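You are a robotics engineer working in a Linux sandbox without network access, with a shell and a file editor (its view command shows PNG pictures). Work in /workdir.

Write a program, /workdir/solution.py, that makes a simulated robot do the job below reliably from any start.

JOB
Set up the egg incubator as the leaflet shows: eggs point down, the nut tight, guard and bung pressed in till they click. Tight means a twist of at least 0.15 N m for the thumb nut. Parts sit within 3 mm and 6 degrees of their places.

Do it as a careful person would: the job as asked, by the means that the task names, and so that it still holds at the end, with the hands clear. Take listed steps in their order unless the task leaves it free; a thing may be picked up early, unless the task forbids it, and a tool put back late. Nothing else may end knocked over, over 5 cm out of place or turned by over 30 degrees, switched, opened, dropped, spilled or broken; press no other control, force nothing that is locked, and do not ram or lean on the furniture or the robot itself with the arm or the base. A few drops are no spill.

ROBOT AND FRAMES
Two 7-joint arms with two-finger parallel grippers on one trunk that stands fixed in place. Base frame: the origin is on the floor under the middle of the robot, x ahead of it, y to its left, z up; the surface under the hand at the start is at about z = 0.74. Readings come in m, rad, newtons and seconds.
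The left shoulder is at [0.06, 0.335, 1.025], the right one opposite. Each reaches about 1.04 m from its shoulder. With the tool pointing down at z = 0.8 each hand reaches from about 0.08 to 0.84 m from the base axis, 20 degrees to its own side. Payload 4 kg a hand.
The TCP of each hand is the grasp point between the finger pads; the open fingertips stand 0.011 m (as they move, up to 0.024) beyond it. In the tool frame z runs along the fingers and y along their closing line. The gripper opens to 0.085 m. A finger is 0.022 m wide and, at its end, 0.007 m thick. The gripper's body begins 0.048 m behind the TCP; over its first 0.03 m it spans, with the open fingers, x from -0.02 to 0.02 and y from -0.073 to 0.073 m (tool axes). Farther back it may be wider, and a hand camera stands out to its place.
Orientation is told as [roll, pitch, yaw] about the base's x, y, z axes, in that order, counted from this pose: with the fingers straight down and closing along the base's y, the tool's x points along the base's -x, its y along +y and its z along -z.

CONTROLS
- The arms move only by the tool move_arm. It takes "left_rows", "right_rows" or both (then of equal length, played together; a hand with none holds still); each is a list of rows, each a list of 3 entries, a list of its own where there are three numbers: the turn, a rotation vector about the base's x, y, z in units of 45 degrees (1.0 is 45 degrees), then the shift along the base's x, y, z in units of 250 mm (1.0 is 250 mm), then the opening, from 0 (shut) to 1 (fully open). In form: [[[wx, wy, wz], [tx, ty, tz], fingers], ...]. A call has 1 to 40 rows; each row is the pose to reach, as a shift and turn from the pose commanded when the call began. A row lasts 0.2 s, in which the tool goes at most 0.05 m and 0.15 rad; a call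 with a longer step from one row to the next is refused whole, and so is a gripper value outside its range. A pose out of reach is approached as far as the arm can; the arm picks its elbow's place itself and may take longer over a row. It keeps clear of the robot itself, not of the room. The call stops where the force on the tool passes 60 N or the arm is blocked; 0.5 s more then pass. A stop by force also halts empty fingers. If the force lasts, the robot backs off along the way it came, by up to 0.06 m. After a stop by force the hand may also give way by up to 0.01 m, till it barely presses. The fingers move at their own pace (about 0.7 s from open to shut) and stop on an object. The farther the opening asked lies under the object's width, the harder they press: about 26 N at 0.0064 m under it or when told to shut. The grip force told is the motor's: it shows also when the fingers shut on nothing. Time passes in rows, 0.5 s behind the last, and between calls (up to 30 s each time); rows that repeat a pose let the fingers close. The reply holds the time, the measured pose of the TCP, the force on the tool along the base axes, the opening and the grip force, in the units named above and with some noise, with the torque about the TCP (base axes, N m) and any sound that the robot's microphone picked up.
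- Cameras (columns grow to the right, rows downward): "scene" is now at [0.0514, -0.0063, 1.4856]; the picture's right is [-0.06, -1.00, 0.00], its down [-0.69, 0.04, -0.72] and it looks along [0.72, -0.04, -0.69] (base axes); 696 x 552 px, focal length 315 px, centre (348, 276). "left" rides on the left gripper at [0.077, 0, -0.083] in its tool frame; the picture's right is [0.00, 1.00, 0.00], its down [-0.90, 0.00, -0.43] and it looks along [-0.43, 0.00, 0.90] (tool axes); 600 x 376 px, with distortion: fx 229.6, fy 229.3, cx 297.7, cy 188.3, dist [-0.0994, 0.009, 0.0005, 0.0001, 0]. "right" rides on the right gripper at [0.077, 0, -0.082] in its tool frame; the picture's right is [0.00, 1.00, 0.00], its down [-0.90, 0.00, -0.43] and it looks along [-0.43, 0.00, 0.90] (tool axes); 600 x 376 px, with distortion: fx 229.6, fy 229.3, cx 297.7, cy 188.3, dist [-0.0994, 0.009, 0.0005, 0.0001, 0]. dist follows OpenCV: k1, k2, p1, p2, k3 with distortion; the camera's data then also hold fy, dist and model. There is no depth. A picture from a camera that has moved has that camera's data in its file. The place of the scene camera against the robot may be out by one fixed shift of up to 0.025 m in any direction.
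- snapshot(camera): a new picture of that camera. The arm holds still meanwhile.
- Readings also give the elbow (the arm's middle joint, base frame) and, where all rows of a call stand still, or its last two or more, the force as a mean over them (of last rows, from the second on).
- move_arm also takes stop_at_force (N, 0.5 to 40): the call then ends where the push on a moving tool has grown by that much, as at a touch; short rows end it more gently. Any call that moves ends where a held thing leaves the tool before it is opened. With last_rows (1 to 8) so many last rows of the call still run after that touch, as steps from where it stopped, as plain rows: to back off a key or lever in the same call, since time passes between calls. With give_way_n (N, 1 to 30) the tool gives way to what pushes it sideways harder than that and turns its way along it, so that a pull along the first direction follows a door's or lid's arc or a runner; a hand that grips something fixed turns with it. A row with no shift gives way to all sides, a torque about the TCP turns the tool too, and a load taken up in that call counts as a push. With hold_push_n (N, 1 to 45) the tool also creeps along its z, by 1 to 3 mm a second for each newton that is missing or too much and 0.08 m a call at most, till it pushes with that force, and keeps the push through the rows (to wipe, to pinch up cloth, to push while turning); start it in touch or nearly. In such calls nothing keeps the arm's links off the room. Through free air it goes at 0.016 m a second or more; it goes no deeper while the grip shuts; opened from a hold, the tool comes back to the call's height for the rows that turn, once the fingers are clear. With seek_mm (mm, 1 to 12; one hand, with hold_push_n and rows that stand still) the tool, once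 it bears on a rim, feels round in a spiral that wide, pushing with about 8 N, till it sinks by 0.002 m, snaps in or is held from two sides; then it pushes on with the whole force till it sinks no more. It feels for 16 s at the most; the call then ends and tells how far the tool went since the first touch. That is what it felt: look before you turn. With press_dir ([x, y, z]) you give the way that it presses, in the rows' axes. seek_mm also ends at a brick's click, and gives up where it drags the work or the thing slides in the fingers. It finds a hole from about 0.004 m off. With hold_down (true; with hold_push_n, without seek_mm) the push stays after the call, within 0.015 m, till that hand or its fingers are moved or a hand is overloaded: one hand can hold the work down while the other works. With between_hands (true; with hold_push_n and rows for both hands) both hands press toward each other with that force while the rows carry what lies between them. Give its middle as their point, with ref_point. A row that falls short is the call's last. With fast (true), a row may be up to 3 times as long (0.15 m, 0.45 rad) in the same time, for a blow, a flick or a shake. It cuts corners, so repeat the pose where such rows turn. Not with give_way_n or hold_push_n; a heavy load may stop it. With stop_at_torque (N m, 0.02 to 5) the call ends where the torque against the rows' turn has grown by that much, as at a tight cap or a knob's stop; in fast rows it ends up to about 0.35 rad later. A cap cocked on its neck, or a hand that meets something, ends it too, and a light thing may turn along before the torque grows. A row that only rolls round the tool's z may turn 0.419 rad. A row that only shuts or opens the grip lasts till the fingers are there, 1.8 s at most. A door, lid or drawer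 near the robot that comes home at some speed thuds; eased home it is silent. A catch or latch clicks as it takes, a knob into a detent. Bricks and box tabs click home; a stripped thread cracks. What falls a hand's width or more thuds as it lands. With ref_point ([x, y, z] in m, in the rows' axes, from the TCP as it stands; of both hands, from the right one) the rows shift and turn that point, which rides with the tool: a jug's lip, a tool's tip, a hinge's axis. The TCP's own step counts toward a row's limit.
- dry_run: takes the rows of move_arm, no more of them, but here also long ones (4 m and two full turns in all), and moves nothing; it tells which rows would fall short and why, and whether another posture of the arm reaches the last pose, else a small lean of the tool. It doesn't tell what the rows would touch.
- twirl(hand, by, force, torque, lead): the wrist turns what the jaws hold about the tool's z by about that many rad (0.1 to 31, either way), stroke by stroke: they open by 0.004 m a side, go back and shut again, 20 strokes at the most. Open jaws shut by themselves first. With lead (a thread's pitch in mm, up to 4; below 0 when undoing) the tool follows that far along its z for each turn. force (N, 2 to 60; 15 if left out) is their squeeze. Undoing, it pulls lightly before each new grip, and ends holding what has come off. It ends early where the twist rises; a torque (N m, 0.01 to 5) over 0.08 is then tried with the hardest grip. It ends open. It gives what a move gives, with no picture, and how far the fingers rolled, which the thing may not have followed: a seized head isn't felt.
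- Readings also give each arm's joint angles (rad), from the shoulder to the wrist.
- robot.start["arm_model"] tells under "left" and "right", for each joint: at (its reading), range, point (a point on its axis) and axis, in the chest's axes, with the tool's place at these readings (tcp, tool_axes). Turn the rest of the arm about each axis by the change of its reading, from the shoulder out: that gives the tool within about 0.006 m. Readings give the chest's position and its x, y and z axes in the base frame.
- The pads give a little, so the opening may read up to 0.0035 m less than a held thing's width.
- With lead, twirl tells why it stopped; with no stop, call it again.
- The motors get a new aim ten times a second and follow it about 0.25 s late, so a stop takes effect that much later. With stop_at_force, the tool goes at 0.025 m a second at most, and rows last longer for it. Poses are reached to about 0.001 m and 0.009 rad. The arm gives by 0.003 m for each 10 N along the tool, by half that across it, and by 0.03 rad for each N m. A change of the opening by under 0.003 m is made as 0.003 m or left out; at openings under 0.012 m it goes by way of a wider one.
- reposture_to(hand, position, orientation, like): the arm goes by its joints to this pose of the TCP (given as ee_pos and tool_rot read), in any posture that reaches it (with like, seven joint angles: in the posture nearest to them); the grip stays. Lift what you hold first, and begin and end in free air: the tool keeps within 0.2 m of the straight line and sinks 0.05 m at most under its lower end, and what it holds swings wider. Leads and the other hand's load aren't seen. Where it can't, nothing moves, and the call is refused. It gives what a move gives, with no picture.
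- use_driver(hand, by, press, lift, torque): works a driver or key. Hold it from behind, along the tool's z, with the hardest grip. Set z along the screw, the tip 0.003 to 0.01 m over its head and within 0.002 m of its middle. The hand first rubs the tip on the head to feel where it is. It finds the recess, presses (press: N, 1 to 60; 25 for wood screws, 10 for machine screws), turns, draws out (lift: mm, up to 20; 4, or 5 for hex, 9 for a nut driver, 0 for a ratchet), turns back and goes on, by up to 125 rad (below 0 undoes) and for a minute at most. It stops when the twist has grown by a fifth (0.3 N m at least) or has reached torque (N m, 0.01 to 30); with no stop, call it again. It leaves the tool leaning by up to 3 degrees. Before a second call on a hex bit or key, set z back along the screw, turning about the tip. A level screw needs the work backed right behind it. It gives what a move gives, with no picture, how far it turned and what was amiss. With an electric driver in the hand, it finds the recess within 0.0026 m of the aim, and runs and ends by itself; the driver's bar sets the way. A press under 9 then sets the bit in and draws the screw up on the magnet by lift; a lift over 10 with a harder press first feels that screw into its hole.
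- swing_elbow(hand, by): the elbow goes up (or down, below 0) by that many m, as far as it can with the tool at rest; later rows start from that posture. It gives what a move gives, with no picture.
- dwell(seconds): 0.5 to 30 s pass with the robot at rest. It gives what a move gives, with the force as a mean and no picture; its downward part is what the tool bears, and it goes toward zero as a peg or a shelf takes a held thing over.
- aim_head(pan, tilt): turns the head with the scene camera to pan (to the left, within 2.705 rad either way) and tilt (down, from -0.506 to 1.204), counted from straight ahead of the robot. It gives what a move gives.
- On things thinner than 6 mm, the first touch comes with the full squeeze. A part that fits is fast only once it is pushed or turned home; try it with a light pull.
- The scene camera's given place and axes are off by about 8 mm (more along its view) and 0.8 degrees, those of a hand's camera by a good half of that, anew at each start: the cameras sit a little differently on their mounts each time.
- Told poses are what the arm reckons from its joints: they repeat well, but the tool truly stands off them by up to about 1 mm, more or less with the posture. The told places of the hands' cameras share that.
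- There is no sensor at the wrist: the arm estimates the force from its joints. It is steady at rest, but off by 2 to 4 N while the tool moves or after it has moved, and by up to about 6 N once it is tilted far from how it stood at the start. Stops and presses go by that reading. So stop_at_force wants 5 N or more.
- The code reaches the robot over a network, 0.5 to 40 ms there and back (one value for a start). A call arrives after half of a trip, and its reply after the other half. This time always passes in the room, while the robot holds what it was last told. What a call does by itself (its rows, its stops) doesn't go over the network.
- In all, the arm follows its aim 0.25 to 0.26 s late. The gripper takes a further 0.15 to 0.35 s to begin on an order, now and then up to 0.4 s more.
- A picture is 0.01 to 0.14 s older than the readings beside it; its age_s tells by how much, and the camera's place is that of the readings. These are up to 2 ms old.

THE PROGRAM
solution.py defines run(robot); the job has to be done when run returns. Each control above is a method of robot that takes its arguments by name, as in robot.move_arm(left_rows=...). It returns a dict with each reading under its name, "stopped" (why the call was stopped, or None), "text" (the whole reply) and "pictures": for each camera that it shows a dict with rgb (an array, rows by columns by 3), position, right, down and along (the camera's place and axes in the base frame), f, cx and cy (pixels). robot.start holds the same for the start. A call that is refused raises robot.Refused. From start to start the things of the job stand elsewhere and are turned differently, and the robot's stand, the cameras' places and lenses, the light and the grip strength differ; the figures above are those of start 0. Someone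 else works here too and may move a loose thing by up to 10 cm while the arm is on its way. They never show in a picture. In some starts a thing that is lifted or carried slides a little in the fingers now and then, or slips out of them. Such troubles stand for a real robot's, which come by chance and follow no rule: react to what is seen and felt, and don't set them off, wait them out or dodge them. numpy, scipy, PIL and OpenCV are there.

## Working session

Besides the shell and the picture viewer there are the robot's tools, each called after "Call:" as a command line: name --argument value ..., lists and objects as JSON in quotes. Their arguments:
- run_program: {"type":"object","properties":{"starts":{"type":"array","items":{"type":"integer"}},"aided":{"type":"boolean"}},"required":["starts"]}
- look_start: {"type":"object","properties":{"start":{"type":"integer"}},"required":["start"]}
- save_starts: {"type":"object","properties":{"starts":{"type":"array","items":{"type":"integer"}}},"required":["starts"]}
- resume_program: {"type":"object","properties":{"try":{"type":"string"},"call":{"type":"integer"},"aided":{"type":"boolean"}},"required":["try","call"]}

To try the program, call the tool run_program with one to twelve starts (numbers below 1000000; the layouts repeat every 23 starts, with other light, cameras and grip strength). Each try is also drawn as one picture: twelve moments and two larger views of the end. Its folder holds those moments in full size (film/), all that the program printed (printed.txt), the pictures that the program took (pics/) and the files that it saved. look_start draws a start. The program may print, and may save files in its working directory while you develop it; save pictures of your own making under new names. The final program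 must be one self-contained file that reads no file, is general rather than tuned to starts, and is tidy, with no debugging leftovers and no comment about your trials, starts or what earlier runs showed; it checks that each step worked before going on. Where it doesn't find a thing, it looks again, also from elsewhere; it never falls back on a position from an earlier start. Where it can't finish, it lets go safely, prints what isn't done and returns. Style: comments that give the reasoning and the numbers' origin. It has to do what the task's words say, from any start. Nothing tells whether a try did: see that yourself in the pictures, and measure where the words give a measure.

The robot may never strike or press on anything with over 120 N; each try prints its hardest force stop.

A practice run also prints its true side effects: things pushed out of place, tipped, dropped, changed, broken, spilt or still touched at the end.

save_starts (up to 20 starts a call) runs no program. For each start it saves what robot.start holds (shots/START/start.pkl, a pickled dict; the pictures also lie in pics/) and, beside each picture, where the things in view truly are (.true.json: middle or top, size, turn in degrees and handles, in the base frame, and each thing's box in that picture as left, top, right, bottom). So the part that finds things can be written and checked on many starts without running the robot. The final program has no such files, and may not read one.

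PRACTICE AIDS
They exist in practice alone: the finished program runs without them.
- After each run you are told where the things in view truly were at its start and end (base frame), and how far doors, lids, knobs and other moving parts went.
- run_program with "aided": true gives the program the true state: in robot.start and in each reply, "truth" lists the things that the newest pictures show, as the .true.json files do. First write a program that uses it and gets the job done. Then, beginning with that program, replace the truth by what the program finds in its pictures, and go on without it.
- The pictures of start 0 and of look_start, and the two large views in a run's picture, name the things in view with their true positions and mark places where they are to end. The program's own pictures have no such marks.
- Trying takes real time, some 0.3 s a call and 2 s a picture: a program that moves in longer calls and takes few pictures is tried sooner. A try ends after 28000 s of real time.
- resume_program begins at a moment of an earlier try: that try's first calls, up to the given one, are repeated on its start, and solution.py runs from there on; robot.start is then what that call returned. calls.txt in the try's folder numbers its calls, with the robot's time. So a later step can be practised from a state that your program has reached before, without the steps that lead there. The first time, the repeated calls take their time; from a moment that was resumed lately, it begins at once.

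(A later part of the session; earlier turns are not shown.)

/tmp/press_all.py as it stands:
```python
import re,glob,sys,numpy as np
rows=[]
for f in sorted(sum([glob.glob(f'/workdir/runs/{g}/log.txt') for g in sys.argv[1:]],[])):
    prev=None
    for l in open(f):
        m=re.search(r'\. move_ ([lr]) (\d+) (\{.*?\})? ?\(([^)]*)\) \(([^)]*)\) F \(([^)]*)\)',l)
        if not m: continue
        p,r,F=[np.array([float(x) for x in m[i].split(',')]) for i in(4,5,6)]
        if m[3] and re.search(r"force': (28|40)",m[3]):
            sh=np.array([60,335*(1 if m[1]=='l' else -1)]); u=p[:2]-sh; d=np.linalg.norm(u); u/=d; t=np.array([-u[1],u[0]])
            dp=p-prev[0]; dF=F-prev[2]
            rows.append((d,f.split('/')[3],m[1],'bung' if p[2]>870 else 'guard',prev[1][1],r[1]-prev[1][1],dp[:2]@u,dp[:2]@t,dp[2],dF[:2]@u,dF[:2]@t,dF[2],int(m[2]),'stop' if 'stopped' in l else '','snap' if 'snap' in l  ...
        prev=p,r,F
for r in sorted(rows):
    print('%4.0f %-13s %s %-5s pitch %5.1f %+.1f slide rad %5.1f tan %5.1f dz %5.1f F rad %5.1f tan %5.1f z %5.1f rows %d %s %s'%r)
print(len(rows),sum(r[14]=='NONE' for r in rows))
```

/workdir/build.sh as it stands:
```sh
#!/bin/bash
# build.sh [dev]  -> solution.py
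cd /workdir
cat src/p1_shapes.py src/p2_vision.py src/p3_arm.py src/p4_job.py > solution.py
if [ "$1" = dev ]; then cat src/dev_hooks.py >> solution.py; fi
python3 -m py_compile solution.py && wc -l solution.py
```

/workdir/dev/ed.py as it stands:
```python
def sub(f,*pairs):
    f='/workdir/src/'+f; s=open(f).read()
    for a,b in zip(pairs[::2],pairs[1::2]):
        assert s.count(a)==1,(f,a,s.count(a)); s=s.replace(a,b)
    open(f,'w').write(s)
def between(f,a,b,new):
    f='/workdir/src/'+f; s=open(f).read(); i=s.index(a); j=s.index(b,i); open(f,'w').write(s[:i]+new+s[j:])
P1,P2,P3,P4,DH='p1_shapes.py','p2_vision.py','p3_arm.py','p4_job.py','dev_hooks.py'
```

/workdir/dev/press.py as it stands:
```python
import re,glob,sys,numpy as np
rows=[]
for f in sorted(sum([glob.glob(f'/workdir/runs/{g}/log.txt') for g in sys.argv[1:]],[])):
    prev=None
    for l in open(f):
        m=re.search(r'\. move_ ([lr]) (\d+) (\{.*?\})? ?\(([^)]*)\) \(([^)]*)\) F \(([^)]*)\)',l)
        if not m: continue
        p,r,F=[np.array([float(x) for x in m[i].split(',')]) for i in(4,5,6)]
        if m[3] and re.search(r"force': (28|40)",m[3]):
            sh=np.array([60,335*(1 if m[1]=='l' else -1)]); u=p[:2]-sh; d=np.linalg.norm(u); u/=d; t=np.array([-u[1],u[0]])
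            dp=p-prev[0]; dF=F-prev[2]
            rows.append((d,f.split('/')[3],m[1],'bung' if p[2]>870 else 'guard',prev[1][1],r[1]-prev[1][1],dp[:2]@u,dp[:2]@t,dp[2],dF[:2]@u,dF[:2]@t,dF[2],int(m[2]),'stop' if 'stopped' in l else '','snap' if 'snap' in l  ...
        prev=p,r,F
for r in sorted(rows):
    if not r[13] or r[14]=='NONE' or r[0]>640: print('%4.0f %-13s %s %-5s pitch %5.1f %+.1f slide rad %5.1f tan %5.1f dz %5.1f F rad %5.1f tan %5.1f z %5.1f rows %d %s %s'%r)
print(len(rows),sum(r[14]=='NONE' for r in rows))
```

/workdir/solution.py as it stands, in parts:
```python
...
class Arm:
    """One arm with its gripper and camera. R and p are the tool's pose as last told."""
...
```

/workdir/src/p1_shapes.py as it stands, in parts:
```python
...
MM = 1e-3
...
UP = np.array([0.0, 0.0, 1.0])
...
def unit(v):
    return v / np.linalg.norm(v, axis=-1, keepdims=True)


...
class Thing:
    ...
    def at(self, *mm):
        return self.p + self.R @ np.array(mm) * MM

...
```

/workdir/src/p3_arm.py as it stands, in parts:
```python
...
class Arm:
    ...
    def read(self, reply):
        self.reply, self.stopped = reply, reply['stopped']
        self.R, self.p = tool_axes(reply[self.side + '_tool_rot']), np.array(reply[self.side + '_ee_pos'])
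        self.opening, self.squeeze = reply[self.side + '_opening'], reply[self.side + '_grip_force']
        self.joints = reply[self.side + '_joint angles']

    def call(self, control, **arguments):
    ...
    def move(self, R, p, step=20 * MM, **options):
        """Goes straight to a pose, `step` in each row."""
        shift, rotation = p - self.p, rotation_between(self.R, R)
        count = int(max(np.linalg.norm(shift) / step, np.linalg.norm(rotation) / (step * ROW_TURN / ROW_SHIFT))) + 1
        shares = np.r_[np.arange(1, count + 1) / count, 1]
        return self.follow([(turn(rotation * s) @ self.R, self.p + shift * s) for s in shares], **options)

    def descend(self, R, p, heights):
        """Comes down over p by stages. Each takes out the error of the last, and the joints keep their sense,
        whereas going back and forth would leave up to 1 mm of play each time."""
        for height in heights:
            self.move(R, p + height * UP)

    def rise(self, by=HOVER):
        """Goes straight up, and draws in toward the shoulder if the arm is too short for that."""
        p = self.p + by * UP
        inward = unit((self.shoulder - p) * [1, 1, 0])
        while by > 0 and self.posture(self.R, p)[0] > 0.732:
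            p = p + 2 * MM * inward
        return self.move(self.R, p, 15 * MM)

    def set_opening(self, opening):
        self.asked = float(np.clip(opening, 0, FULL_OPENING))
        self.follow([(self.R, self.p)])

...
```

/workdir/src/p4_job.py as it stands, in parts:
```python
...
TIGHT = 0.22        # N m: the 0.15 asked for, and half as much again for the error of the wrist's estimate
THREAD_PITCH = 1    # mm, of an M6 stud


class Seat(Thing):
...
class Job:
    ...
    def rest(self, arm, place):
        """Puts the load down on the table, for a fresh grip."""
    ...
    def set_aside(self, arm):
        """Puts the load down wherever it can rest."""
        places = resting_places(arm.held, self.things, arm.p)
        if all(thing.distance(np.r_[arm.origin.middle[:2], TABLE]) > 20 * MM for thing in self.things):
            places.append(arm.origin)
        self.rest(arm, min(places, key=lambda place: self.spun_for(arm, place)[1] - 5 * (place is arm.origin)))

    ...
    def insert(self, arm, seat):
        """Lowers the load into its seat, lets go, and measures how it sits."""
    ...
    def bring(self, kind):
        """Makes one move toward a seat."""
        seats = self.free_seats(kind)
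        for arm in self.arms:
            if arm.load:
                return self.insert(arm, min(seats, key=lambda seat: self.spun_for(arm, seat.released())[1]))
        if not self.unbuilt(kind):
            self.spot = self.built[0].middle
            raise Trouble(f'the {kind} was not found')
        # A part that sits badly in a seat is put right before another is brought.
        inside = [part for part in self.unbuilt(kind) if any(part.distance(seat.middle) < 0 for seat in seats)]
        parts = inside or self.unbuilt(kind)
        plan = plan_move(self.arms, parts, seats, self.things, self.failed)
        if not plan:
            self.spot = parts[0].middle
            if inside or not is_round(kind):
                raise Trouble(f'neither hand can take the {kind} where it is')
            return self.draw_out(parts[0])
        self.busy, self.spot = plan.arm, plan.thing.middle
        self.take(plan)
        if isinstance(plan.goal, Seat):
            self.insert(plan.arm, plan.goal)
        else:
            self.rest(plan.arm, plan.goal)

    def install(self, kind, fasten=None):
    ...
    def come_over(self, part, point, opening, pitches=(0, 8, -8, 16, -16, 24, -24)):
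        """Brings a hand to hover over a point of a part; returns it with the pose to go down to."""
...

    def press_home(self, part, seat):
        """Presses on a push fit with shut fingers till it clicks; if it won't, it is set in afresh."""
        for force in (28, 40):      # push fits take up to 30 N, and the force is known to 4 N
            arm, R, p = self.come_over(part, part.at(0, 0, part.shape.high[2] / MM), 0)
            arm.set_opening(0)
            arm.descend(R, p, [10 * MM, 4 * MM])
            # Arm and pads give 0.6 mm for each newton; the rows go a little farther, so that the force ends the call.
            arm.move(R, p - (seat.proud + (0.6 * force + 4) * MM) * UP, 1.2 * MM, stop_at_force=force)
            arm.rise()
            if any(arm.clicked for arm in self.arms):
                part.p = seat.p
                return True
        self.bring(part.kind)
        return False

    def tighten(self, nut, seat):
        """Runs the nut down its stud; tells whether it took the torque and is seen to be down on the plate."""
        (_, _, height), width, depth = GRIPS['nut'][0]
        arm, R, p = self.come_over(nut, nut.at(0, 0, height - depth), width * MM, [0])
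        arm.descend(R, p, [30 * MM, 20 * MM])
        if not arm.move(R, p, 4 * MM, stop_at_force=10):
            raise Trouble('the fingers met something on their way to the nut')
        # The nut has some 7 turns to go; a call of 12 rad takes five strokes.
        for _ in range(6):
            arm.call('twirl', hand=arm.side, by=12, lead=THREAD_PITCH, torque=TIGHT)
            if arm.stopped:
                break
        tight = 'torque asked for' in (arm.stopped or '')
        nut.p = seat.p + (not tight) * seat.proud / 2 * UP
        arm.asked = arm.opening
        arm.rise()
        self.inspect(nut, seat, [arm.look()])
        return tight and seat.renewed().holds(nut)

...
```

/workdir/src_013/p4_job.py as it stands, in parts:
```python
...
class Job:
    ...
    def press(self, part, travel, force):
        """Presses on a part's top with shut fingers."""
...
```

```bash
cd /workdir && cp -r src src_024 && cat > /tmp/e.py <<'E'
exec(open('/workdir/dev/ed.py').read())
sub(P3,'''    def set_opening(self, opening):
''','''    def press(self, R, p, travel, force):
        """Presses straight down on something that the fingertips touch at p, and that may sink by `travel`.

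        The joints give. On a rigid top d m from the shoulder, the tool lags its aim by (0.33 + 1.1 d^2) mm a newton,
        and outward by a third of that. The aim leads by as much, or the force would be 20 degrees off the vertical.
        """
        away = (p - self.shoulder) * [1, 1, 0]
        lag = (0.33 + 1.1 * away @ away) * MM * (UP + unit(away) / 3)
        # The rows go on for 5 N more, so that it is the force that ends the call.
        self.move(R, p - travel * UP - (force + 5) * lag, 1.2 * MM, stop_at_force=force)

    def set_opening(self, opening):
''')
between(P4,'    def press_home(self','    def tighten(','''    def press_home(self, part, seat):
        """Presses on a push fit with shut fingers; tells whether it has clicked. If not, it is taken out again."""
        part.p[2] = seat.p[2] + seat.proud
        arm, R, p = self.come_over(part, part.at(0, 0, part.shape.high[2] / MM), 0)
        arm.set_opening(0)
        arm.descend(R, p, [10 * MM, 4 * MM])
        arm.press(R, p, seat.proud, PUSH)
        arm.rise()
        if any(arm.clicked for arm in self.arms):
            part.p = seat.p
            return True
        self.bring(part.kind)
        return False

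''')
sub(P4,'''        if isinstance(plan.goal, Seat):
            self.insert(plan.arm, plan.goal)
        else:
            self.rest(plan.arm, plan.goal)
''','''        if not isinstance(plan.goal, Seat):
            self.rest(plan.arm, plan.goal)
        elif inside and kind in ('guard', 'bung'):
            # A push fit may have cocked. Pictures tell that badly, but the table sets it level again.
            self.set_aside(plan.arm)
        else:
            self.insert(plan.arm, plan.goal)
''','''THREAD_PITCH = 1    # mm, of an M6 stud
''','''THREAD_PITCH = 1    # mm, of an M6 stud
PUSH = 30           # N: the most that push fits take
''')
E
python3 /tmp/e.py && ./build.sh dev && cat dev/resume.py dev/fault.sh; grep -n "def take" -A32 src/p4_job.py | tail -14
```

```text
2041 solution.py
import sys,pickle,zlib,base64,subprocess
subprocess.run(['/workdir/build.sh','dev'])
st=next(s for s in pickle.load(open(f'/workdir/runs/{sys.argv[1]}/dev.pkl','rb'))['states'] if s['k']==int(sys.argv[2]))
s=open('/workdir/solution.py').read().replace('RESUME = None','RESUME = '+repr(base64.b64encode(zlib.compress(pickle.dumps(st))).decode()))
if len(sys.argv)>3: s=s.replace('ONLY = None','ONLY = '+sys.argv[3])
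open('/workdir/solution.py','w').write(s); print('call',st['n'])
#!/bin/bash
# fault.sh "dict(drop=..,tilt=..,steps=[..],rows=[..],repeat=n)"
cd /workdir; ./build.sh dev; sed -i "s/^FAULT = None/FAULT = $1/" solution.py; grep -n '^FAULT' solution.py
262-        self.still_there(part, views, on_table(part) + loose(0, 1, 0))
263-        arm.width, arm.grasp, arm.origin, arm.dropped = plan.width, plan.centre, part, False
264-        limit = np.array([[1 * MM], [1.2 * DEG]])       # more comes from a shadow on the table, and won't last
265-        arm.illusion = np.clip(self.apparent_slip(arm, part, views[1]), -limit, limit)
266-        R, p = plan.tool()
267-        if np.linalg.norm(p - arm.p) > 1.2 * MM:
268-            arm.move(R, p)
269-        # Asking 3.5 mm less than an egg's width is the lightest grip there is; 6.5 mm less gives the full force.
270-        arm.set_opening(plan.width - (3.5 if part.kind == 'egg' else 6.5) * MM)
271-        arm.load = part.seen_from(arm.R, arm.p)
272-        arm.load.p[1] -= (arm.load.p + arm.load.R @ arm.grasp)[1]       # the fingers have centred it
273-        self.things.remove(part)
274-        if arm.lost_load() or arm.opening > plan.width + 3.5 * MM:
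275-            raise Trouble(f'the fingers did not close on the {part.kind}')
```

```bash
cd /workdir && python3 dev/resume.py 024_start109 12 13 && python3 - <<'E'
s=open('/workdir/solution.py').read()
s+='''
_press=Arm.press
D.weak=1
def press(self,R,p,travel,force):
    if D.weak: D.weak-=1; return _press(self,R,p,0,3)
    return _press(self,R,p,travel,force)
Arm.press=press
'''
open('/workdir/solution.py','w').write(s)
E
```

```text
2041 solution.py
call 286
```

Call:
resume_program --try "024_start109" --call 286

```text
start 109: the program ran to its end; ended at 771 s after 71 calls; force stops 0; side effects: none; picture: runs/026_start109/film.png
truly, at the start (base frame, m): incubator base middle [0.639, 0.009, 0.772], turned 113.0 degrees; water pot middle [0.507, 0.26, 0.758], turned -18.0 degrees; egg plate middle [0.447, -0.277, 0.757], turned -71.0 degrees; hatching egg middle [0.742, -0.398, 0.768], turned -14.0 degrees; hatching egg middle [0.799, -0.314, 0.768], turned -78.0 degrees; hatching egg middle [0.628, -0.507, 0.768], turned -119.0 degrees; hatching egg middle [0.441, -0.061, 0.768], turned 148.0 degrees; hatching egg middle [0.543, -0.441, 0.768], turned -30.0 degrees; hatching egg middle [0.735, -0.465, 0.768], turned 86.0 degrees; incubator cover middle [0.57, 0.443, 0.784], turned -21.0 degrees; thermometer middle [0.6, -0.365, 0.769], turned -98.0 degrees; pot guard middle [0.336, 0.02, 0.752], turned -148.0 degrees; thumb nut middle [0.637, 0.209, 0.751], turned 68.0 degrees; filler bung middle [0.807, 0.235, 0.75], turned 98.0 degrees; thermometer block middle [0.599, -0.365, 0.755], turned -98.0 degrees; egg stand middle [0.71, -0.275, 0.755], turned -90.0 degrees
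truly, at the end (base frame, m): incubator base middle [0.639, 0.009, 0.772], turned 113.0 degrees; water pot middle [0.678, -0.083, 0.78], turned -145.0 degrees; egg plate middle [0.627, 0.038, 0.799], turned 113.0 degrees; hatching egg middle [0.573, 0.082, 0.798], turned -142.0 degrees; hatching egg middle [0.681, -0.007, 0.798], turned -114.0 degrees; hatching egg middle [0.622, -0.032, 0.798], turned 113.0 degrees; hatching egg middle [0.656, 0.05, 0.798], turned -53.0 degrees; hatching egg middle [0.598, 0.025, 0.798], turned 128.0 degrees; hatching egg middle [0.632, 0.107, 0.798], turned 170.0 degrees; incubator cover middle [0.639, 0.009, 0.826], turned 113.0 degrees; thermometer middle [0.6, -0.365, 0.769], turned -98.0 degrees; pot guard middle [0.678, -0.083, 0.804], turned 160.0 degrees; thumb nut middle [0.615, 0.065, 0.799], turned 9.0 degrees; filler bung middle [0.679, -0.083, 0.854], turned 11.0 degrees; thermometer block middle [0.599, -0.365, 0.755], turned -98.0 degrees
```

```bash
cd /workdir && cat runs/026_start109/printed.txt; grep -v "look \|refit\|load " runs/026_start109/log.txt | cut -c1-210 | tail -62
```

```text
 286    0.0 STEP 12 the bung cpu 1 real 515
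 286    0.0 PLAN bung (807.7,234.4,740.0) left cost 2.0 w 27 room 12 Seat (679.1,-82.9,844.1) t0 0.6s
 287  661.5    . move_ l 24  (802.8,235.5,842.1) (-0.2,14.7,164.6) F (0.2,0.0,-0.6) op 38.9 0.1 q (0.1,1.1,0.1,0.8,-0.2,1.0,0.2)   
 289  662.5    . move_ l 2  (802.5,236.7,827.8) (0.1,15.1,165.2) F (-0.1,-0.1,0.2) op 38.9 0.0 q    
 290  663.4    . move_ l 2  (802.7,236.8,818.9) (0.1,15.2,165.2) F (0.0,-0.9,-0.1) op 38.9 0.1 q    
 291  666.1    . move_ l 11 {'stop_at_force': 10} (802.5,237.0,771.7) (0.1,15.0,164.8) F (0.3,0.1,0.5) op 38.9 0.0 q    
 293  667.2    . move_ l 2  (803.0,235.6,773.1) (-0.4,14.9,164.7) F (-0.6,-0.2,-0.5) op 38.9 0.0 q    
 294  668.9    . move_ l 1  (803.5,235.7,773.0) (-0.4,14.9,165.2) F (-1.0,0.0,0.2) op 26.7 20.4 q    
 295  670.6    . move_ l 6  (803.5,236.5,842.8) (-0.4,14.9,165.2) F (0.2,0.2,0.6) op 26.7 20.8 q    
 296  674.4    . move_ l 12  (676.2,-79.9,947.4) (-0.3,14.8,143.2) F (0.0,0.1,0.3) op 26.7 20.3 q (0.6,1.0,0.1,0.7,-0.1,1.3,0.1)   
 298  678.1    . move_ l 11 {'stop_at_force': 12} (675.4,-80.6,899.8) (-0.3,14.8,143.2) F (0.2,0.1,0.7) op 26.7 21.0 q    
 300  679.4    . move_ l 2  (675.5,-80.7,896.7) (-0.7,14.4,143.1) F (1.1,-0.3,1.0) op 26.7 20.7 q    
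 301  680.3    . move_ l 2  (674.8,-80.8,893.3) (0.1,14.4,143.3) F (0.3,0.7,1.1) op 26.7 20.9 q    
 302  681.2    . move_ l 2  (675.8,-79.3,889.5) (-0.7,14.4,143.1) F (0.2,0.4,0.7) op 26.7 20.0 q    
 303  682.9    . move_ l 6 {'stop_at_force': 7} (675.7,-80.5,883.1) (-0.2,14.8,143.2) F (-0.1,0.8,3.4) op 26.7 21.0 q    
 303  682.9 lower bung True before (0.3,0.8,12.1) (0.3,-0.1,-0.0) after (0.2,-0.4,5.7) F (-0.1,0.8,3.4) 
 304  684.3    . move_ l 1  (675.5,-80.5,880.9) (-0.2,14.8,143.2) F (0.0,0.5,-0.5) op 33.5 0.0 q    
 306  686.1    . move_ l 6  (675.7,-80.5,951.4) (-0.2,14.8,143.2) F (0.6,-0.1,-0.4) op 33.5 0.1 q    
 307  686.1 inspect bung:0.81(679.4,-83.6,852.0) t0.6 off seat (0.0,-0.7,8.4) dyaw -0.1
 308  690.9    . move_ l 19  (399.7,621.9,979.8) (0.1,0.1,-140.0) F (0.3,0.9,0.1) op 33.5 0.1 q (-0.3,0.4,0.6,1.6,-0.2,1.2,0.2)   
 309  694.9    . move_ r 16  (686.3,-81.5,966.0) (-0.1,8.0,-165.1) F (0.5,-0.9,-0.2) op 11.9 0.1 q (0.4,0.9,-0.1,0.8,0.1,1.3,-0.2)   
 311  696.1    . move_ r 1  (685.9,-82.1,966.5) (-0.1,8.1,-165.1) F (0.2,-0.5,-0.3) op 0.0 27.8 q    
 312  697.6    . move_ r 5  (687.1,-82.4,906.0) (-0.1,8.1,-165.1) F (1.2,-0.5,0.8) op 0.0 27.5 q    
 313  698.5    . move_ r 2  (687.1,-82.6,899.8) (-0.1,8.0,-165.1) F (0.4,-0.5,0.9) op 0.0 27.7 q    
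 314  700.6    . move_ r 10 {'stop_at_force': 3} (686.1,-82.0,896.2) (0.2,8.0,-164.8) F (-1.8,-0.3,0.9) op 0.0 27.7 q   stopped in row 8 (right hand): the force on the tool changed by as much as was asked; the 
 315  702.3    . move_ r 6  (686.1,-82.5,965.7) (0.2,8.0,-164.7) F (-0.1,1.2,0.7) op 0.0 27.4 q    
 315  702.3 PLAN bung (679.8,-84.2,850.7) right cost 1.7 w 27 room 12 Seat (679.3,-83.0,843.7) t0 0.8s
 316  705.0    . move_ r 7  (677.6,-86.9,954.8) (0.1,7.9,-127.1) F (1.5,-0.5,-0.1) op 38.9 0.2 q    
 318  706.0    . move_ r 2  (677.2,-86.8,941.7) (-0.2,8.3,-126.7) F (0.7,-0.9,-0.9) op 38.9 0.0 q    
 319  706.9    . move_ r 2  (676.2,-87.5,930.2) (0.1,7.9,-127.1) F (-0.3,0.0,1.7) op 38.9 0.1 q    
 320  709.4    . move_ r 10 {'stop_at_force': 10} (675.6,-87.0,884.6) (0.1,7.9,-127.1) F (0.6,-0.2,0.1) op 38.9 0.0 q    
 322  711.5    . move_ r 1  (675.6,-86.5,885.1) (-0.2,8.3,-127.2) F (1.5,-0.2,0.6) op 27.3 20.6 q    
 323  713.3    . move_ r 6  (676.1,-87.1,955.4) (-0.2,8.3,-127.2) F (0.7,-0.5,-1.9) op 27.3 20.6 q    
 324  717.5    . move_ r 17  (441.5,-21.7,844.6) (0.1,7.6,-45.0) F (-0.1,-1.6,1.1) op 27.3 20.5 q (0.2,0.8,-0.6,1.6,0.4,0.9,1.4)   
 326  721.5    . move_ r 17 {'stop_at_force': 7} (442.3,-22.1,780.5) (-0.1,7.7,-45.2) F (0.7,1.3,0.3) op 27.3 20.3 q    
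 327  723.6    . move_ r 8 {'stop_at_force': 5} (441.6,-22.1,774.2) (0.0,7.7,-45.2) F (1.5,1.8,0.7) op 27.3 20.7 q    
 328  725.2    . move_ r 1  (442.1,-22.1,774.5) (-0.4,8.0,-45.3) F (1.4,1.2,-0.6) op 33.5 0.0 q    
 329  726.9    . move_ r 6  (442.4,-22.3,844.4) (-0.4,8.0,-45.3) F (1.1,-0.6,0.2) op 33.5 0.0 q    
 329  726.9 PLAN bung (440.0,-20.0,740.0) right cost 1.0 w 27 room 12 Seat (679.3,-83.0,843.7) t0 0.6s
 330  728.5    . move_ r 2  (441.8,-21.5,842.6) (-0.1,7.1,-44.8) F (1.2,1.2,-0.6) op 38.9 0.1 q    
 332  729.5    . move_ r 2  (441.8,-19.8,828.8) (0.2,7.5,-45.1) F (1.1,-1.2,-0.8) op 38.9 0.0 q    
 333  730.4    . move_ r 2  (441.0,-20.0,818.3) (0.2,7.5,-45.1) F (-0.4,0.7,1.2) op 38.9 0.1 q    
 334  733.1    . move_ r 11 {'stop_at_force': 10} (441.7,-19.8,772.9) (-0.1,7.7,-44.9) F (2.1,0.4,-1.0) op 38.9 0.1 q    
 336  735.0    . move_ r 1  (441.8,-19.7,773.1) (-0.1,7.7,-44.9) F (2.2,0.3,-0.9) op 26.7 20.7 q    
 337  736.7    . move_ r 6  (442.8,-18.9,843.3) (-0.1,7.7,-44.9) F (0.1,1.2,-1.1) op 26.7 20.7 q    
 338  742.4    . move_ r 25  (676.5,-83.2,946.6) (-0.2,7.8,173.4) F (0.9,0.1,-0.4) op 26.5 20.2 q (0.4,0.8,0.1,0.9,0.0,1.3,-0.5)   
 340  745.3    . move_ r 11 {'stop_at_force': 12} (677.4,-82.6,901.2) (-0.2,7.5,173.1) F (0.6,-0.3,-0.2) op 26.5 20.4 q    
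 342  746.5    . move_ r 2  (676.3,-82.5,896.3) (-0.2,7.5,173.1) F (1.2,-0.1,-0.1) op 26.5 20.0 q    
 343  747.5    . move_ r 2  (677.3,-83.3,893.1) (-0.2,7.5,173.1) F (-0.7,-0.2,0.5) op 26.5 20.8 q    
 344  748.4    . move_ r 2  (676.4,-83.2,889.6) (-0.3,8.0,173.1) F (2.0,-0.7,-0.3) op 26.5 20.3 q    
 345  750.1    . move_ r 6 {'stop_at_force': 7} (677.3,-82.4,883.4) (0.1,7.7,172.8) F (0.6,-0.2,4.1) op 26.5 20.5 q    
 345  750.1 lower bung True before (-0.5,-0.4,12.1) (0.1,-0.3,0.1) after (0.4,0.4,5.9) F (0.6,-0.2,4.1) 
 346  751.2    . move_ r 1  (677.5,-82.4,881.3) (0.1,7.6,172.8) F (0.8,-0.6,0.8) op 33.2 0.1 q    
 348  753.0    . move_ r 6  (677.4,-82.2,951.6) (0.1,7.7,172.7) F (0.5,0.5,-3.4) op 33.2 0.1 q    
 349  753.0 inspect bung:0.84(679.1,-82.7,851.4) t0.4 off seat (-0.6,0.0,7.8) dyaw -0.1
 350  754.9    . move_ r 5  (686.7,-80.7,965.3) (0.0,8.1,-164.9) F (0.0,0.6,0.2) op 12.4 0.1 q    
 352  756.0    . move_ r 1  (686.8,-81.1,965.4) (0.0,8.1,-165.0) F (0.5,0.5,-0.2) op 0.0 25.8 q    
 353  757.4    . move_ r 4  (685.4,-80.1,905.7) (0.0,8.0,-165.0) F (0.0,-0.7,0.2) op 0.0 26.1 q    
 354  758.3    . move_ r 2  (686.8,-81.1,900.1) (0.0,8.1,-165.0) F (-0.2,0.9,0.9) op 0.0 26.1 q    
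 355  765.9    . move_ r 36 {'stop_at_force': 30} (685.5,-81.4,889.6) (0.0,10.0,-165.0) F (-0.9,-0.6,2.5) op 0.0 24.9 q   stopped in row 35 (right hand): the force on the tool changed by as much as was asked; t
 356  767.6    . move_ r 6  (686.1,-81.3,958.3) (-0.1,10.1,-165.0) F (1.0,0.9,0.2) op 0.0 26.0 q    
 357  771.4    . move_ r 16  (399.6,-621.7,979.8) (0.0,0.0,140.0) F (1.1,1.2,0.5) op 0.0 25.7 q (-0.5,0.4,0.3,1.6,-0.1,1.2,0.1)   
```

```bash
cd /workdir && ./build.sh dev && cat dev/stats.py | head -50; cat dev/lg.sh
```

```text
2041 solution.py
import sys,re,glob,numpy as np,collections
S=collections.defaultdict(list); E=collections.defaultdict(list)
for f in sorted(glob.glob(f'/workdir/runs/{sys.argv[1]}/log.txt')):
    step=0
    for l in open(f):
        if ' STEP ' in l: step=int(l.split()[3])
        m=re.search(r'(thing|refit (\[.*?\])|inspect|load) (\w+):([\d.]+)\(.*?err\((.*?)\)',l)
        if not m or m[3]=='leaflet': continue
        c=m[1].split()[0]+(str(m[2].count(',')+1) if m[2] else '')
        if c=='thing' and step: continue
        e=np.array([float(x) for x in m[5].split(',')])
        if np.linalg.norm(e)>8: print('FAR',f.split('/')[-2],l.strip()[:110]) if c=='thing' else 0; continue
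        S[m[3],c].append(float(m[4])); E[m[3],c].append(e)
for k in sorted({k for k,_ in S}):
    print(k,' | '.join(f"{c} {min(S[k,c]):.2f}/{np.median(S[k,c]):.2f} xy{np.sqrt(np.mean(np.array(E[k,c])[:,:2]**2)):.1f} z{np.mean(np.array(E[k,c])[:,2]):+.1f}" for c in('thing','refit1','refit2','load','inspect') if S.get((k,c))))
#!/bin/bash
# lg.sh run [pattern]: the log without the calls
grep -v '^ *[0-9]* *[0-9.]*    \. \| look \(left\|right\)' /workdir/runs/$1/log.txt | grep -E "${2:-.}" | cut -c1-${3:-170}
```

Call:
run_program --starts '[112,113,114,115,116,117]'

```text
start 112: the program ran to its end; ended at 756 s after 351 calls; force stops 0; side effects: none; picture: runs/027_start112/film.png
truly, at the start (base frame, m): incubator base middle [0.585, -0.1, 0.772], turned -90.0 degrees; water pot middle [0.72, 0.035, 0.758], turned 22.0 degrees; egg plate middle [0.474, -0.382, 0.757], turned 164.0 degrees; hatching egg middle [0.469, -0.137, 0.768], turned -87.0 degrees; hatching egg middle [0.715, -0.537, 0.768], turned 166.0 degrees; hatching egg middle [0.834, -0.37, 0.768], turned -145.0 degrees; hatching egg middle [0.557, -0.555, 0.768], turned 101.0 degrees; hatching egg middle [0.71, -0.215, 0.768], turned 53.0 degrees; hatching egg middle [0.677, -0.444, 0.78], turned -90.0 degrees; incubator cover middle [0.613, 0.284, 0.784], turned -30.0 degrees; thermometer middle [0.784, -0.242, 0.755], turned -114.0 degrees; pot guard middle [0.339, -0.07, 0.752], turned 126.0 degrees; thumb nut middle [0.749, 0.118, 0.751], turned -178.0 degrees; filler bung middle [0.529, 0.109, 0.75], turned -11.0 degrees; egg stand middle [0.71, -0.382, 0.755], turned -90.0 degrees; thermometer block middle [0.64, -0.525, 0.755], turned -90.0 degrees
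truly, at the end (base frame, m): incubator base middle [0.585, -0.1, 0.772], turned -90.0 degrees; water pot middle [0.585, 0.0, 0.78], turned -69.0 degrees; egg plate middle [0.585, -0.131, 0.799], turned -90.0 degrees; hatching egg middle [0.553, -0.069, 0.798], turned 3.0 degrees; hatching egg middle [0.617, -0.193, 0.798], turned 135.0 degrees; hatching egg middle [0.617, -0.069, 0.798], turned -56.0 degrees; hatching egg middle [0.553, -0.131, 0.798], turned -154.0 degrees; hatching egg middle [0.617, -0.131, 0.798], turned 83.0 degrees; hatching egg middle [0.553, -0.193, 0.798], turned 60.0 degrees; incubator cover middle [0.585, -0.101, 0.826], turned -90.0 degrees; thermometer middle [0.585, -0.196, 0.839], turned 162.0 degrees; pot guard middle [0.585, 0.0, 0.804], turned 51.0 degrees; thumb nut middle [0.585, -0.161, 0.799], turned 120.0 degrees; filler bung middle [0.585, -0.001, 0.854], turned -178.0 degrees; thermometer block middle [0.64, -0.525, 0.755], turned -90.0 degrees; cage block middle [0.52, 0.925, 0.755], turned -90.0 degrees
done sim 752 cpu 51 real 793

start 113: the program ran to its end; ended at 723 s after 337 calls; force stops 0; side effects: none; picture: runs/027_start113/film.png
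truly, at the start (base frame, m): incubator base middle [0.585, -0.05, 0.772], turned -90.0 degrees; water pot middle [0.432, -0.035, 0.758], turned 173.0 degrees; egg plate middle [0.381, -0.3, 0.757], turned -87.0 degrees; hatching egg middle [0.774, -0.08, 0.768], turned 37.0 degrees; hatching egg middle [0.826, -0.359, 0.768], turned 89.0 degrees; hatching egg middle [0.631, -0.557, 0.768], turned -150.0 degrees; hatching egg middle [0.703, -0.119, 0.768], turned 88.0 degrees; hatching egg middle [0.76, -0.473, 0.768], turned -138.0 degrees; hatching egg middle [0.628, -0.278, 0.768], turned 155.0 degrees; incubator cover middle [0.705, 0.35, 0.784], turned -21.0 degrees; thermometer middle [0.508, -0.512, 0.755], turned 83.0 degrees; pot guard middle [0.485, 0.13, 0.752], turned -93.0 degrees; thumb nut middle [0.697, 0.115, 0.751], turned -97.0 degrees; filler bung middle [0.747, 0.007, 0.75], turned 39.0 degrees; egg stand middle [0.708, -0.332, 0.755], turned -91.0 degrees; thermometer block middle [0.64, -0.475, 0.755], turned -90.0 degrees
truly, at the end (base frame, m): incubator base middle [0.585, -0.05, 0.772], turned -90.0 degrees; water pot middle [0.585, 0.049, 0.78], turned -97.0 degrees; egg plate middle [0.585, -0.08, 0.799], turned -90.0 degrees; hatching egg middle [0.553, -0.142, 0.798], turned 67.0 degrees; hatching egg middle [0.617, -0.018, 0.798], turned 179.0 degrees; hatching egg middle [0.553, -0.08, 0.798], turned -46.0 degrees; hatching egg middle [0.617, -0.08, 0.798], turned 104.0 degrees; hatching egg middle [0.553, -0.018, 0.798], turned -3.0 degrees; hatching egg middle [0.617, -0.142, 0.798], turned 95.0 degrees; incubator cover middle [0.585, -0.051, 0.826], turned -90.0 degrees; thermometer middle [0.586, -0.146, 0.839], turned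 -165.0 degrees; pot guard middle [0.585, 0.049, 0.804], turned 27.0 degrees; thumb nut middle [0.585, -0.111, 0.799], turned -82.0 degrees; filler bung middle [0.585, 0.049, 0.854], turned -36.0 degrees; thermometer block middle [0.64, -0.475, 0.755], turned -90.0 degrees; queen cage middle [0.52, 0.975, 0.772], turned -90.0 degrees
done sim 719 cpu 50 real 785

start 114: the program ran to its end; ended at 814 s after 393 calls; force stops 0; side effects: none; picture: runs/027_start114/film.png
truly, at the start (base frame, m): incubator base middle [0.579, -0.129, 0.772], turned -91.0 degrees; water pot middle [0.5, 0.138, 0.758], turned -10.0 degrees; egg plate middle [0.445, -0.475, 0.757], turned 157.0 degrees; hatching egg middle [0.777, -0.136, 0.768], turned -124.0 degrees; hatching egg middle [0.708, -0.58, 0.768], turned 105.0 degrees; hatching egg middle [0.766, -0.29, 0.768], turned -137.0 degrees; hatching egg middle [0.436, -0.278, 0.768], turned -15.0 degrees; hatching egg middle [0.77, -0.583, 0.768], turned 0.0 degrees; hatching egg middle [0.772, -0.216, 0.768], turned -110.0 degrees; incubator cover middle [0.726, 0.235, 0.784], turned -14.0 degrees; thermometer middle [0.604, -0.659, 0.755], turned 48.0 degrees; pot guard middle [0.625, 0.083, 0.752], turned 164.0 degrees; thumb nut middle [0.421, -0.145, 0.751], turned 131.0 degrees; filler bung middle [0.733, -0.074, 0.75], turned 78.0 degrees; egg stand middle [0.71, -0.425, 0.755], turned -90.0 degrees
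truly, at the end (base frame, m): incubator base middle [0.579, -0.129, 0.772], turned -91.0 degrees; water pot middle [0.58, -0.029, 0.78], turned -146.0 degrees; egg plate middle [0.579, -0.159, 0.799], turned -91.0 degrees; hatching egg middle [0.546, -0.22, 0.798], turned -80.0 degrees; hatching egg middle [0.611, -0.159, 0.798], turned 119.0 degrees; hatching egg middle [0.548, -0.096, 0.798], turned -92.0 degrees; hatching egg middle [0.547, -0.158, 0.798], turned -13.0 degrees; hatching egg middle [0.612, -0.097, 0.798], turned -147.0 degrees; hatching egg middle [0.61, -0.221, 0.798], turned 174.0 degrees; incubator cover middle [0.578, -0.129, 0.826], turned -91.0 degrees; thermometer middle [0.576, -0.224, 0.839], turned -166.0 degrees; pot guard middle [0.58, -0.029, 0.804], turned 178.0 degrees; thumb nut middle [0.578, -0.19, 0.799], turned 79.0 degrees; filler bung middle [0.579, -0.029, 0.854], turned -164.0 degrees; thermometer block middle [0.64, -0.575, 0.755], turned -90.0 degrees; cage block middle [0.52, 0.875, 0.755], turned -90.0 degrees
Setback: the egg slipped out of the fingers.
done sim 811 cpu 56 real 903

start 115: the program ran to its end; ended at 734 s after 342 calls; force stops 0; side effects: none; picture: runs/027_start115/film.png
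truly, at the start (base frame, m): incubator base middle [0.599, 0.043, 0.772], turned -93.0 degrees; water pot middle [0.422, -0.021, 0.758], turned 25.0 degrees; egg plate middle [0.542, -0.242, 0.757], turned -89.0 degrees; hatching egg middle [0.701, -0.398, 0.768], turned -89.0 degrees; hatching egg middle [0.821, -0.303, 0.768], turned 86.0 degrees; hatching egg middle [0.801, -0.389, 0.768], turned 161.0 degrees; hatching egg middle [0.74, -0.462, 0.768], turned -101.0 degrees; hatching egg middle [0.438, -0.183, 0.768], turned -172.0 degrees; hatching egg middle [0.571, -0.445, 0.768], turned 156.0 degrees; incubator cover middle [0.698, 0.398, 0.784], turned 168.0 degrees; thermometer middle [0.517, -0.535, 0.755], turned -11.0 degrees; pot guard middle [0.448, -0.101, 0.752], turned 0.0 degrees; thumb nut middle [0.74, -0.105, 0.751], turned -82.0 degrees; filler bung middle [0.666, 0.259, 0.75], turned -178.0 degrees; thermometer block middle [0.64, -0.425, 0.755], turned -90.0 degrees; egg stand middle [0.71, -0.275, 0.755], turned -90.0 degrees
truly, at the end (base frame, m): incubator base middle [0.599, 0.043, 0.772], turned -93.0 degrees; water pot middle [0.605, 0.143, 0.78], turned 52.0 degrees; egg plate middle [0.597, 0.013, 0.799], turned -93.0 degrees; hatching egg middle [0.633, 0.074, 0.798], turned 116.0 degrees; hatching egg middle [0.562, -0.047, 0.798], turned 128.0 degrees; hatching egg middle [0.626, -0.05, 0.798], turned -81.0 degrees; hatching egg middle [0.569, 0.077, 0.798], turned 14.0 degrees; hatching egg middle [0.629, 0.012, 0.798], turned -85.0 degrees; hatching egg middle [0.566, 0.015, 0.798], turned 138.0 degrees; incubator cover middle [0.599, 0.042, 0.826], turned -93.0 degrees; thermometer middle [0.595, -0.053, 0.839],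 turned -178.0 degrees; pot guard middle [0.605, 0.143, 0.804], turned 27.0 degrees; thumb nut middle [0.596, -0.018, 0.799], turned -127.0 degrees; filler bung middle [0.604, 0.142, 0.854], turned 14.0 degrees; thermometer block middle [0.64, -0.425, 0.755], turned -90.0 degrees
done sim 729 cpu 49 real 864

start 116: the program ran to its end; ended at 776 s after 372 calls; force stops 0; side effects: none; picture: runs/027_start116/film.png
truly, at the start (base frame, m): incubator base middle [0.512, 0.098, 0.772], turned -3.0 degrees; water pot middle [0.339, 0.226, 0.758], turned -90.0 degrees; egg plate middle [0.392, -0.298, 0.757], turned -21.0 degrees; hatching egg middle [0.771, 0.066, 0.768], turned -138.0 degrees; hatching egg middle [0.709, -0.365, 0.768], turned 75.0 degrees; hatching egg middle [0.71, -0.082, 0.768], turned 156.0 degrees; hatching egg middle [0.792, -0.353, 0.768], turned 29.0 degrees; hatching egg middle [0.53, -0.036, 0.768], turned 109.0 degrees; hatching egg middle [0.479, -0.111, 0.768], turned 14.0 degrees; incubator cover middle [0.626, 0.46, 0.784], turned -34.0 degrees; thermometer middle [0.6, -0.056, 0.755], turned 127.0 degrees; pot guard middle [0.63, 0.251, 0.752], turned 136.0 degrees; thumb nut middle [0.7, 0.172, 0.751], turned -146.0 degrees; filler bung middle [0.47, 0.226, 0.75], turned 153.0 degrees; egg stand middle [0.71, -0.225, 0.755], turned -90.0 degrees
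truly, at the end (base frame, m): incubator base middle [0.512, 0.098, 0.772], turned -3.0 degrees; water pot middle [0.413, 0.102, 0.78], turned -78.0 degrees; egg plate middle [0.542, 0.096, 0.799], turned -3.0 degrees; hatching egg middle [0.482, 0.131, 0.798], turned -155.0 degrees; hatching egg middle [0.479, 0.067, 0.798], turned 33.0 degrees; hatching egg middle [0.602, 0.061, 0.798], turned 63.0 degrees; hatching egg middle [0.605, 0.125, 0.798], turned 87.0 degrees; hatching egg middle [0.54, 0.064, 0.798], turned 90.0 degrees; hatching egg middle [0.544, 0.128, 0.798], turned 87.0 degrees; incubator cover middle [0.512, 0.098, 0.826], turned -3.0 degrees; thermometer middle [0.606, 0.094, 0.839], turned -33.0 degrees; pot guard middle [0.413, 0.102, 0.804], turned 148.0 degrees; thumb nut middle [0.573, 0.095, 0.799], turned 131.0 degrees; filler bung middle [0.412, 0.103, 0.854], turned 74.0 degrees; thermometer block middle [0.64, -0.375, 0.755], turned -90.0 degrees
done sim 772 cpu 55 real 862

start 117: the program ran to its end; ended at 772 s after 359 calls; force stops 0; side effects: none; picture: runs/027_start117/film.png
truly, at the start (base frame, m): incubator base middle [0.499, -0.158, 0.772], turned -171.0 degrees; water pot middle [0.509, 0.068, 0.758], turned -112.0 degrees; egg plate middle [0.523, -0.35, 0.757], turned 177.0 degrees; hatching egg middle [0.72, -0.26, 0.768], turned -16.0 degrees; hatching egg middle [0.729, -0.575, 0.768], turned -152.0 degrees; hatching egg middle [0.747, -0.496, 0.768], turned -148.0 degrees; hatching egg middle [0.761, -0.149, 0.768], turned -37.0 degrees; hatching egg middle [0.681, -0.378, 0.78], turned -90.0 degrees; hatching egg middle [0.563, -0.538, 0.768], turned 126.0 degrees; incubator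 cover middle [0.787, 0.241, 0.784], turned -173.0 degrees; thermometer middle [0.844, -0.388, 0.755], turned 95.0 degrees; pot guard middle [0.693, 0.0, 0.752], turned -1.0 degrees; thumb nut middle [0.549, 0.138, 0.751], turned 21.0 degrees; filler bung middle [0.728, 0.062, 0.75], turned 171.0 degrees; egg stand middle [0.713, -0.378, 0.755], turned -90.0 degrees; thermometer block middle [0.64, -0.525, 0.755], turned -90.0 degrees
truly, at the end (base frame, m): incubator base middle [0.498, -0.158, 0.772], turned -171.0 degrees; water pot middle [0.597, -0.142, 0.78], turned -27.0 degrees; egg plate middle [0.469, -0.163, 0.799], turned -171.0 degrees; hatching egg middle [0.475, -0.195, 0.798], turned 9.0 degrees; hatching egg middle [0.525, -0.121, 0.798], turned -142.0 degrees; hatching egg middle [0.536, -0.185, 0.798], turned 102.0 degrees; hatching egg middle [0.403, -0.142, 0.798], turned -87.0 degrees; hatching egg middle [0.413, -0.205, 0.798], turned 54.0 degrees; hatching egg middle [0.464, -0.132, 0.798], turned -120.0 degrees; incubator cover middle [0.498, -0.157, 0.826], turned -171.0 degrees; thermometer middle [0.405, -0.172, 0.839], turned -171.0 degrees; pot guard middle [0.597, -0.142, 0.804], turned -52.0 degrees; thumb nut middle [0.438, -0.168, 0.799], turned 115.0 degrees; filler bung middle [0.597, -0.141, 0.854], turned 135.0 degrees; thermometer block middle [0.64, -0.525, 0.755], turned -90.0 degrees; queen cage middle [0.52, 0.925, 0.772], turned -90.0 degrees
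done sim 768 cpu 55 real 837
```

```bash
cd /workdir && ls runs/027_start114 && for s in 112 113 114 115 116 117; do echo "== $s: snaps $(grep -c snap runs/027_start$s/log.txt) torque $(grep -c 'torque asked' runs/027_start$s/log.txt) other sounds: $(grep -o "heard: [a-z ,]*" runs/027_start$s/log.txt | sort | uniq -c | tr '\n' ' ')"; done; sed -i "s/(28|40)/(28|30|40)/" dev/press.py /tmp/press_all.py; python3 /tmp/press_all.py '027*' | cut -c1-170; grep -h twirl runs/027_start112/log.txt | cut -c1-330; ./dev/lg.sh 027_start114 'PRINT|PLAN|STEP|CLOSER|DRAWN'
```

```text
calls.txt
dev.pkl
film
film.png
log.txt
pics
printed.txt
solution.py
== 112: snaps 2 torque 1 other sounds:       2 heard: snap 
== 113: snaps 2 torque 1 other sounds:       2 heard: snap 
== 114: snaps 2 torque 1 other sounds:       2 heard: snap 
== 115: snaps 2 torque 1 other sounds:       2 heard: snap 
== 116: snaps 2 torque 1 other sounds:       2 heard: snap 
== 117: snaps 2 torque 1 other sounds:       2 heard: snap 
 420 027_start116  l bung  pitch  -0.1 +0.2 slide rad  -3.2 tan   1.1 dz -11.8 F rad  -1.0 tan   0.9 z   5.0 rows 27 stop snap
 421 027_start116  l guard pitch   0.2 -0.1 slide rad  -0.2 tan   0.2 dz  -6.4 F rad  -0.7 tan   0.7 z   2.4 rows 23 stop snap
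 568 027_start117  r bung  pitch   0.0 +0.2 slide rad  -1.9 tan  -0.8 dz -11.3 F rad   0.4 tan  -1.6 z   2.4 rows 32 stop snap
 572 027_start117  r guard pitch  -0.1 +0.7 slide rad  -1.1 tan  -0.0 dz  -5.7 F rad  -3.6 tan   1.3 z   3.2 rows 28 stop snap
 575 027_start115  l bung  pitch  -0.2 +0.5 slide rad  -1.4 tan  -0.7 dz -11.6 F rad   0.6 tan   0.5 z   0.3 rows 31 stop snap
 576 027_start115  l guard pitch  -0.1 +0.8 slide rad  -0.8 tan   0.4 dz  -5.7 F rad  -1.3 tan  -0.5 z   1.7 rows 27 stop snap
 596 027_start113  l guard pitch  -0.2 +0.8 slide rad  -2.4 tan  -0.0 dz  -5.6 F rad   0.6 tan  -0.0 z   2.4 rows 29 stop snap
 597 027_start113  l bung  pitch  -0.1 +0.4 slide rad  -1.4 tan  -1.0 dz -11.5 F rad  -1.9 tan   0.8 z   2.9 rows 33 stop snap
 601 027_start114  r bung  pitch   0.0 +1.2 slide rad  -2.8 tan  -0.1 dz -11.0 F rad  -0.5 tan   1.1 z  -0.7 rows 33 stop snap
 620 027_start112  r guard pitch   0.1 +0.4 slide rad  -3.3 tan   1.0 dz  -7.2 F rad   0.3 tan   0.3 z   1.6 rows 30 stop snap
 621 027_start112  l bung  pitch   0.0 +0.5 slide rad  -2.1 tan  -0.6 dz -11.0 F rad  -1.7 tan   0.9 z   2.2 rows 33 stop snap
 632 027_start114  l guard pitch   0.0 +0.5 slide rad  -0.9 tan  -0.0 dz  -7.1 F rad  -1.3 tan   0.2 z   3.1 rows 30 stop snap
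12 0
 136  284.3    . twirl r 0 {'by': 12, 'lead': 1, 'torque': 0.22} (585.1,-160.5,826.2) (0.5,0.0,76.8) F (-0.4,-0.6,-0.1) op 38.8 0.1 q  M(0.02,0.00,-0.04)  ['fingers rolled: 12.008', 'strokes: 5']
 137  342.4    . twirl r 0 {'by': 12, 'lead': 1, 'torque': 0.22} (585.3,-160.7,824.6) (1.0,0.2,109.3) F (-1.0,-1.0,0.8) op 38.8 0.0 q  M(0.23,-0.16,-0.03)  ['fingers rolled: 12.008', 'strokes: 5']
 138  401.2    . twirl r 0 {'by': 12, 'lead': 1, 'torque': 0.22} (584.8,-160.6,823.2) (1.8,-0.4,141.8) F (-0.8,-1.4,-0.4) op 38.8 0.0 q  M(0.18,0.04,0.01)  ['fingers rolled: 12.008', 'strokes: 6']
 139  419.2    . twirl r 0 {'by': 12, 'lead': 1, 'torque': 0.22} (585.3,-160.6,823.5) (0.4,1.8,53.3) F (0.8,-1.2,-0.1) op 39.3 0.1 q  M(0.12,0.21,0.00) the twist at the wrist rose to the torque asked for ['fingers rolled: 2.112', 'strokes: 3']
   0    0.0 STEP 0 finding the parts cpu 0 real 0
  39   80.7 CLOSER thermometer:0.71(587.2,-642.9,754.5) t90.0 -> thermometer:0.73(586.9,-642.3,754.5) t90.0
  39   80.7 STEP 1 the pot cpu 20 real 97
  39   80.7 PLAN pot (498.9,138.0,740.0) left cost 1.3 w 46 room 12 Seat (579.9,-28.9,762.0) t0 0.6s
  60  113.1 STEP 2 the guard cpu 22 real 131
  60  113.1 PLAN guard (623.8,83.1,740.0) left cost 1.0 w 16 room 12 Seat (579.4,-27.8,792.0) t0 0.2s
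  88  152.7 STEP 3 the egg plate cpu 23 real 165
  88  152.7 PLAN plate (444.3,-473.7,740.0) right cost 0.4 w 16 room 12 Seat (578.7,-158.9,782.0) t0 0.3s
 109  185.9 STEP 4 the thumb nut cpu 25 real 194
 109  185.9 PLAN nut (420.4,-145.0,740.0) right cost 0.6 w 26 room 12 Seat (578.3,-189.8,788.0) t0 0.7s
 140  397.8 STEP 5 egg 1 cpu 28 real 494
 140  397.8 PLAN egg (435.6,-277.9,740.0) right cost 2.7 w 43 room 12 Seat (547.2,-158.2,770.6) t0 0.8s
 164  433.0 STEP 6 egg 2 cpu 31 real 534
 164  433.0 PLAN egg (707.5,-578.9,740.0) right cost 3.2 w 43 room 12 Seat (610.4,-159.1,770.5) t0 0.5s
 184  461.4 STEP 7 egg 3 cpu 33 real 564
 184  461.4 PLAN egg (765.3,-288.6,740.0) right cost 5.0 w 43 room 12 Seat (547.5,-96.2,770.7) t0 1.3s
 204  489.1 STEP 8 egg 4 cpu 36 real 590
 204  489.1 PLAN egg (771.9,-215.4,740.0) right cost 5.3 w 43 room 12 Seat (609.4,-219.9,771.3) t0 1.0s
 229  528.5 STEP 9 egg 5 cpu 39 real 627
 229  528.5 PLAN egg (776.7,-135.3,740.0) right cost 6.4 w 43 room 12 Seat (545.4,-220.3,771.3) t0 0.6s
 249  555.4 STEP 10 egg 6 cpu 41 real 656
 249  555.4 PLAN egg (769.0,-581.6,740.0) right cost 7.8 w 43 room 12 Seat (610.9,-97.4,771.1) t0 0.3s
 257  566.5 PRINT Setback: the egg slipped out of the fingers.
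 267  584.3 CLOSER egg:0.91(771.1,-579.2,754.8) t79.0 -> egg:0.93(771.2,-579.3,754.8) t79.0
 267  584.3 PLAN egg (771.2,-579.3,754.8) right cost 18.6 w 43 room 12 Thing (520.0,-370.6,754.8) t79 1.1s
 282  614.5 PLAN egg (520.0,-370.6,754.8) right cost 11.9 w 43 room 12 Seat (610.9,-97.4,771.1) t0 0.3s
 304  649.5 STEP 11 the cover cpu 48 real 747
 304  649.5 PLAN cover (725.8,234.5,740.0) left cost 0.9 w 12 room 12 Seat (577.6,-128.1,782.1) t0 0.0s
 325  681.5 STEP 12 the bung cpu 50 real 779
 325  681.5 PLAN bung (732.3,-73.1,740.0) right cost 2.6 w 27 room 12 Seat (579.1,-29.3,844.0) t0 0.6s
 353  731.3 STEP 13 the thermometer cpu 52 real 836
 353  731.3 PLAN thermometer (586.3,-643.7,754.5) right cost 11.4 w 30 room 12 Thing (520.0,-400.3,754.5) t90 1.2s
 367  756.4 PLAN thermometer (520.0,-400.3,754.5) right cost 7.4 w 30 room 12 Seat (578.1,-224.4,816.7) t0 0.3s
 392  810.6 PRINT done sim 811 cpu 56 real 903
```

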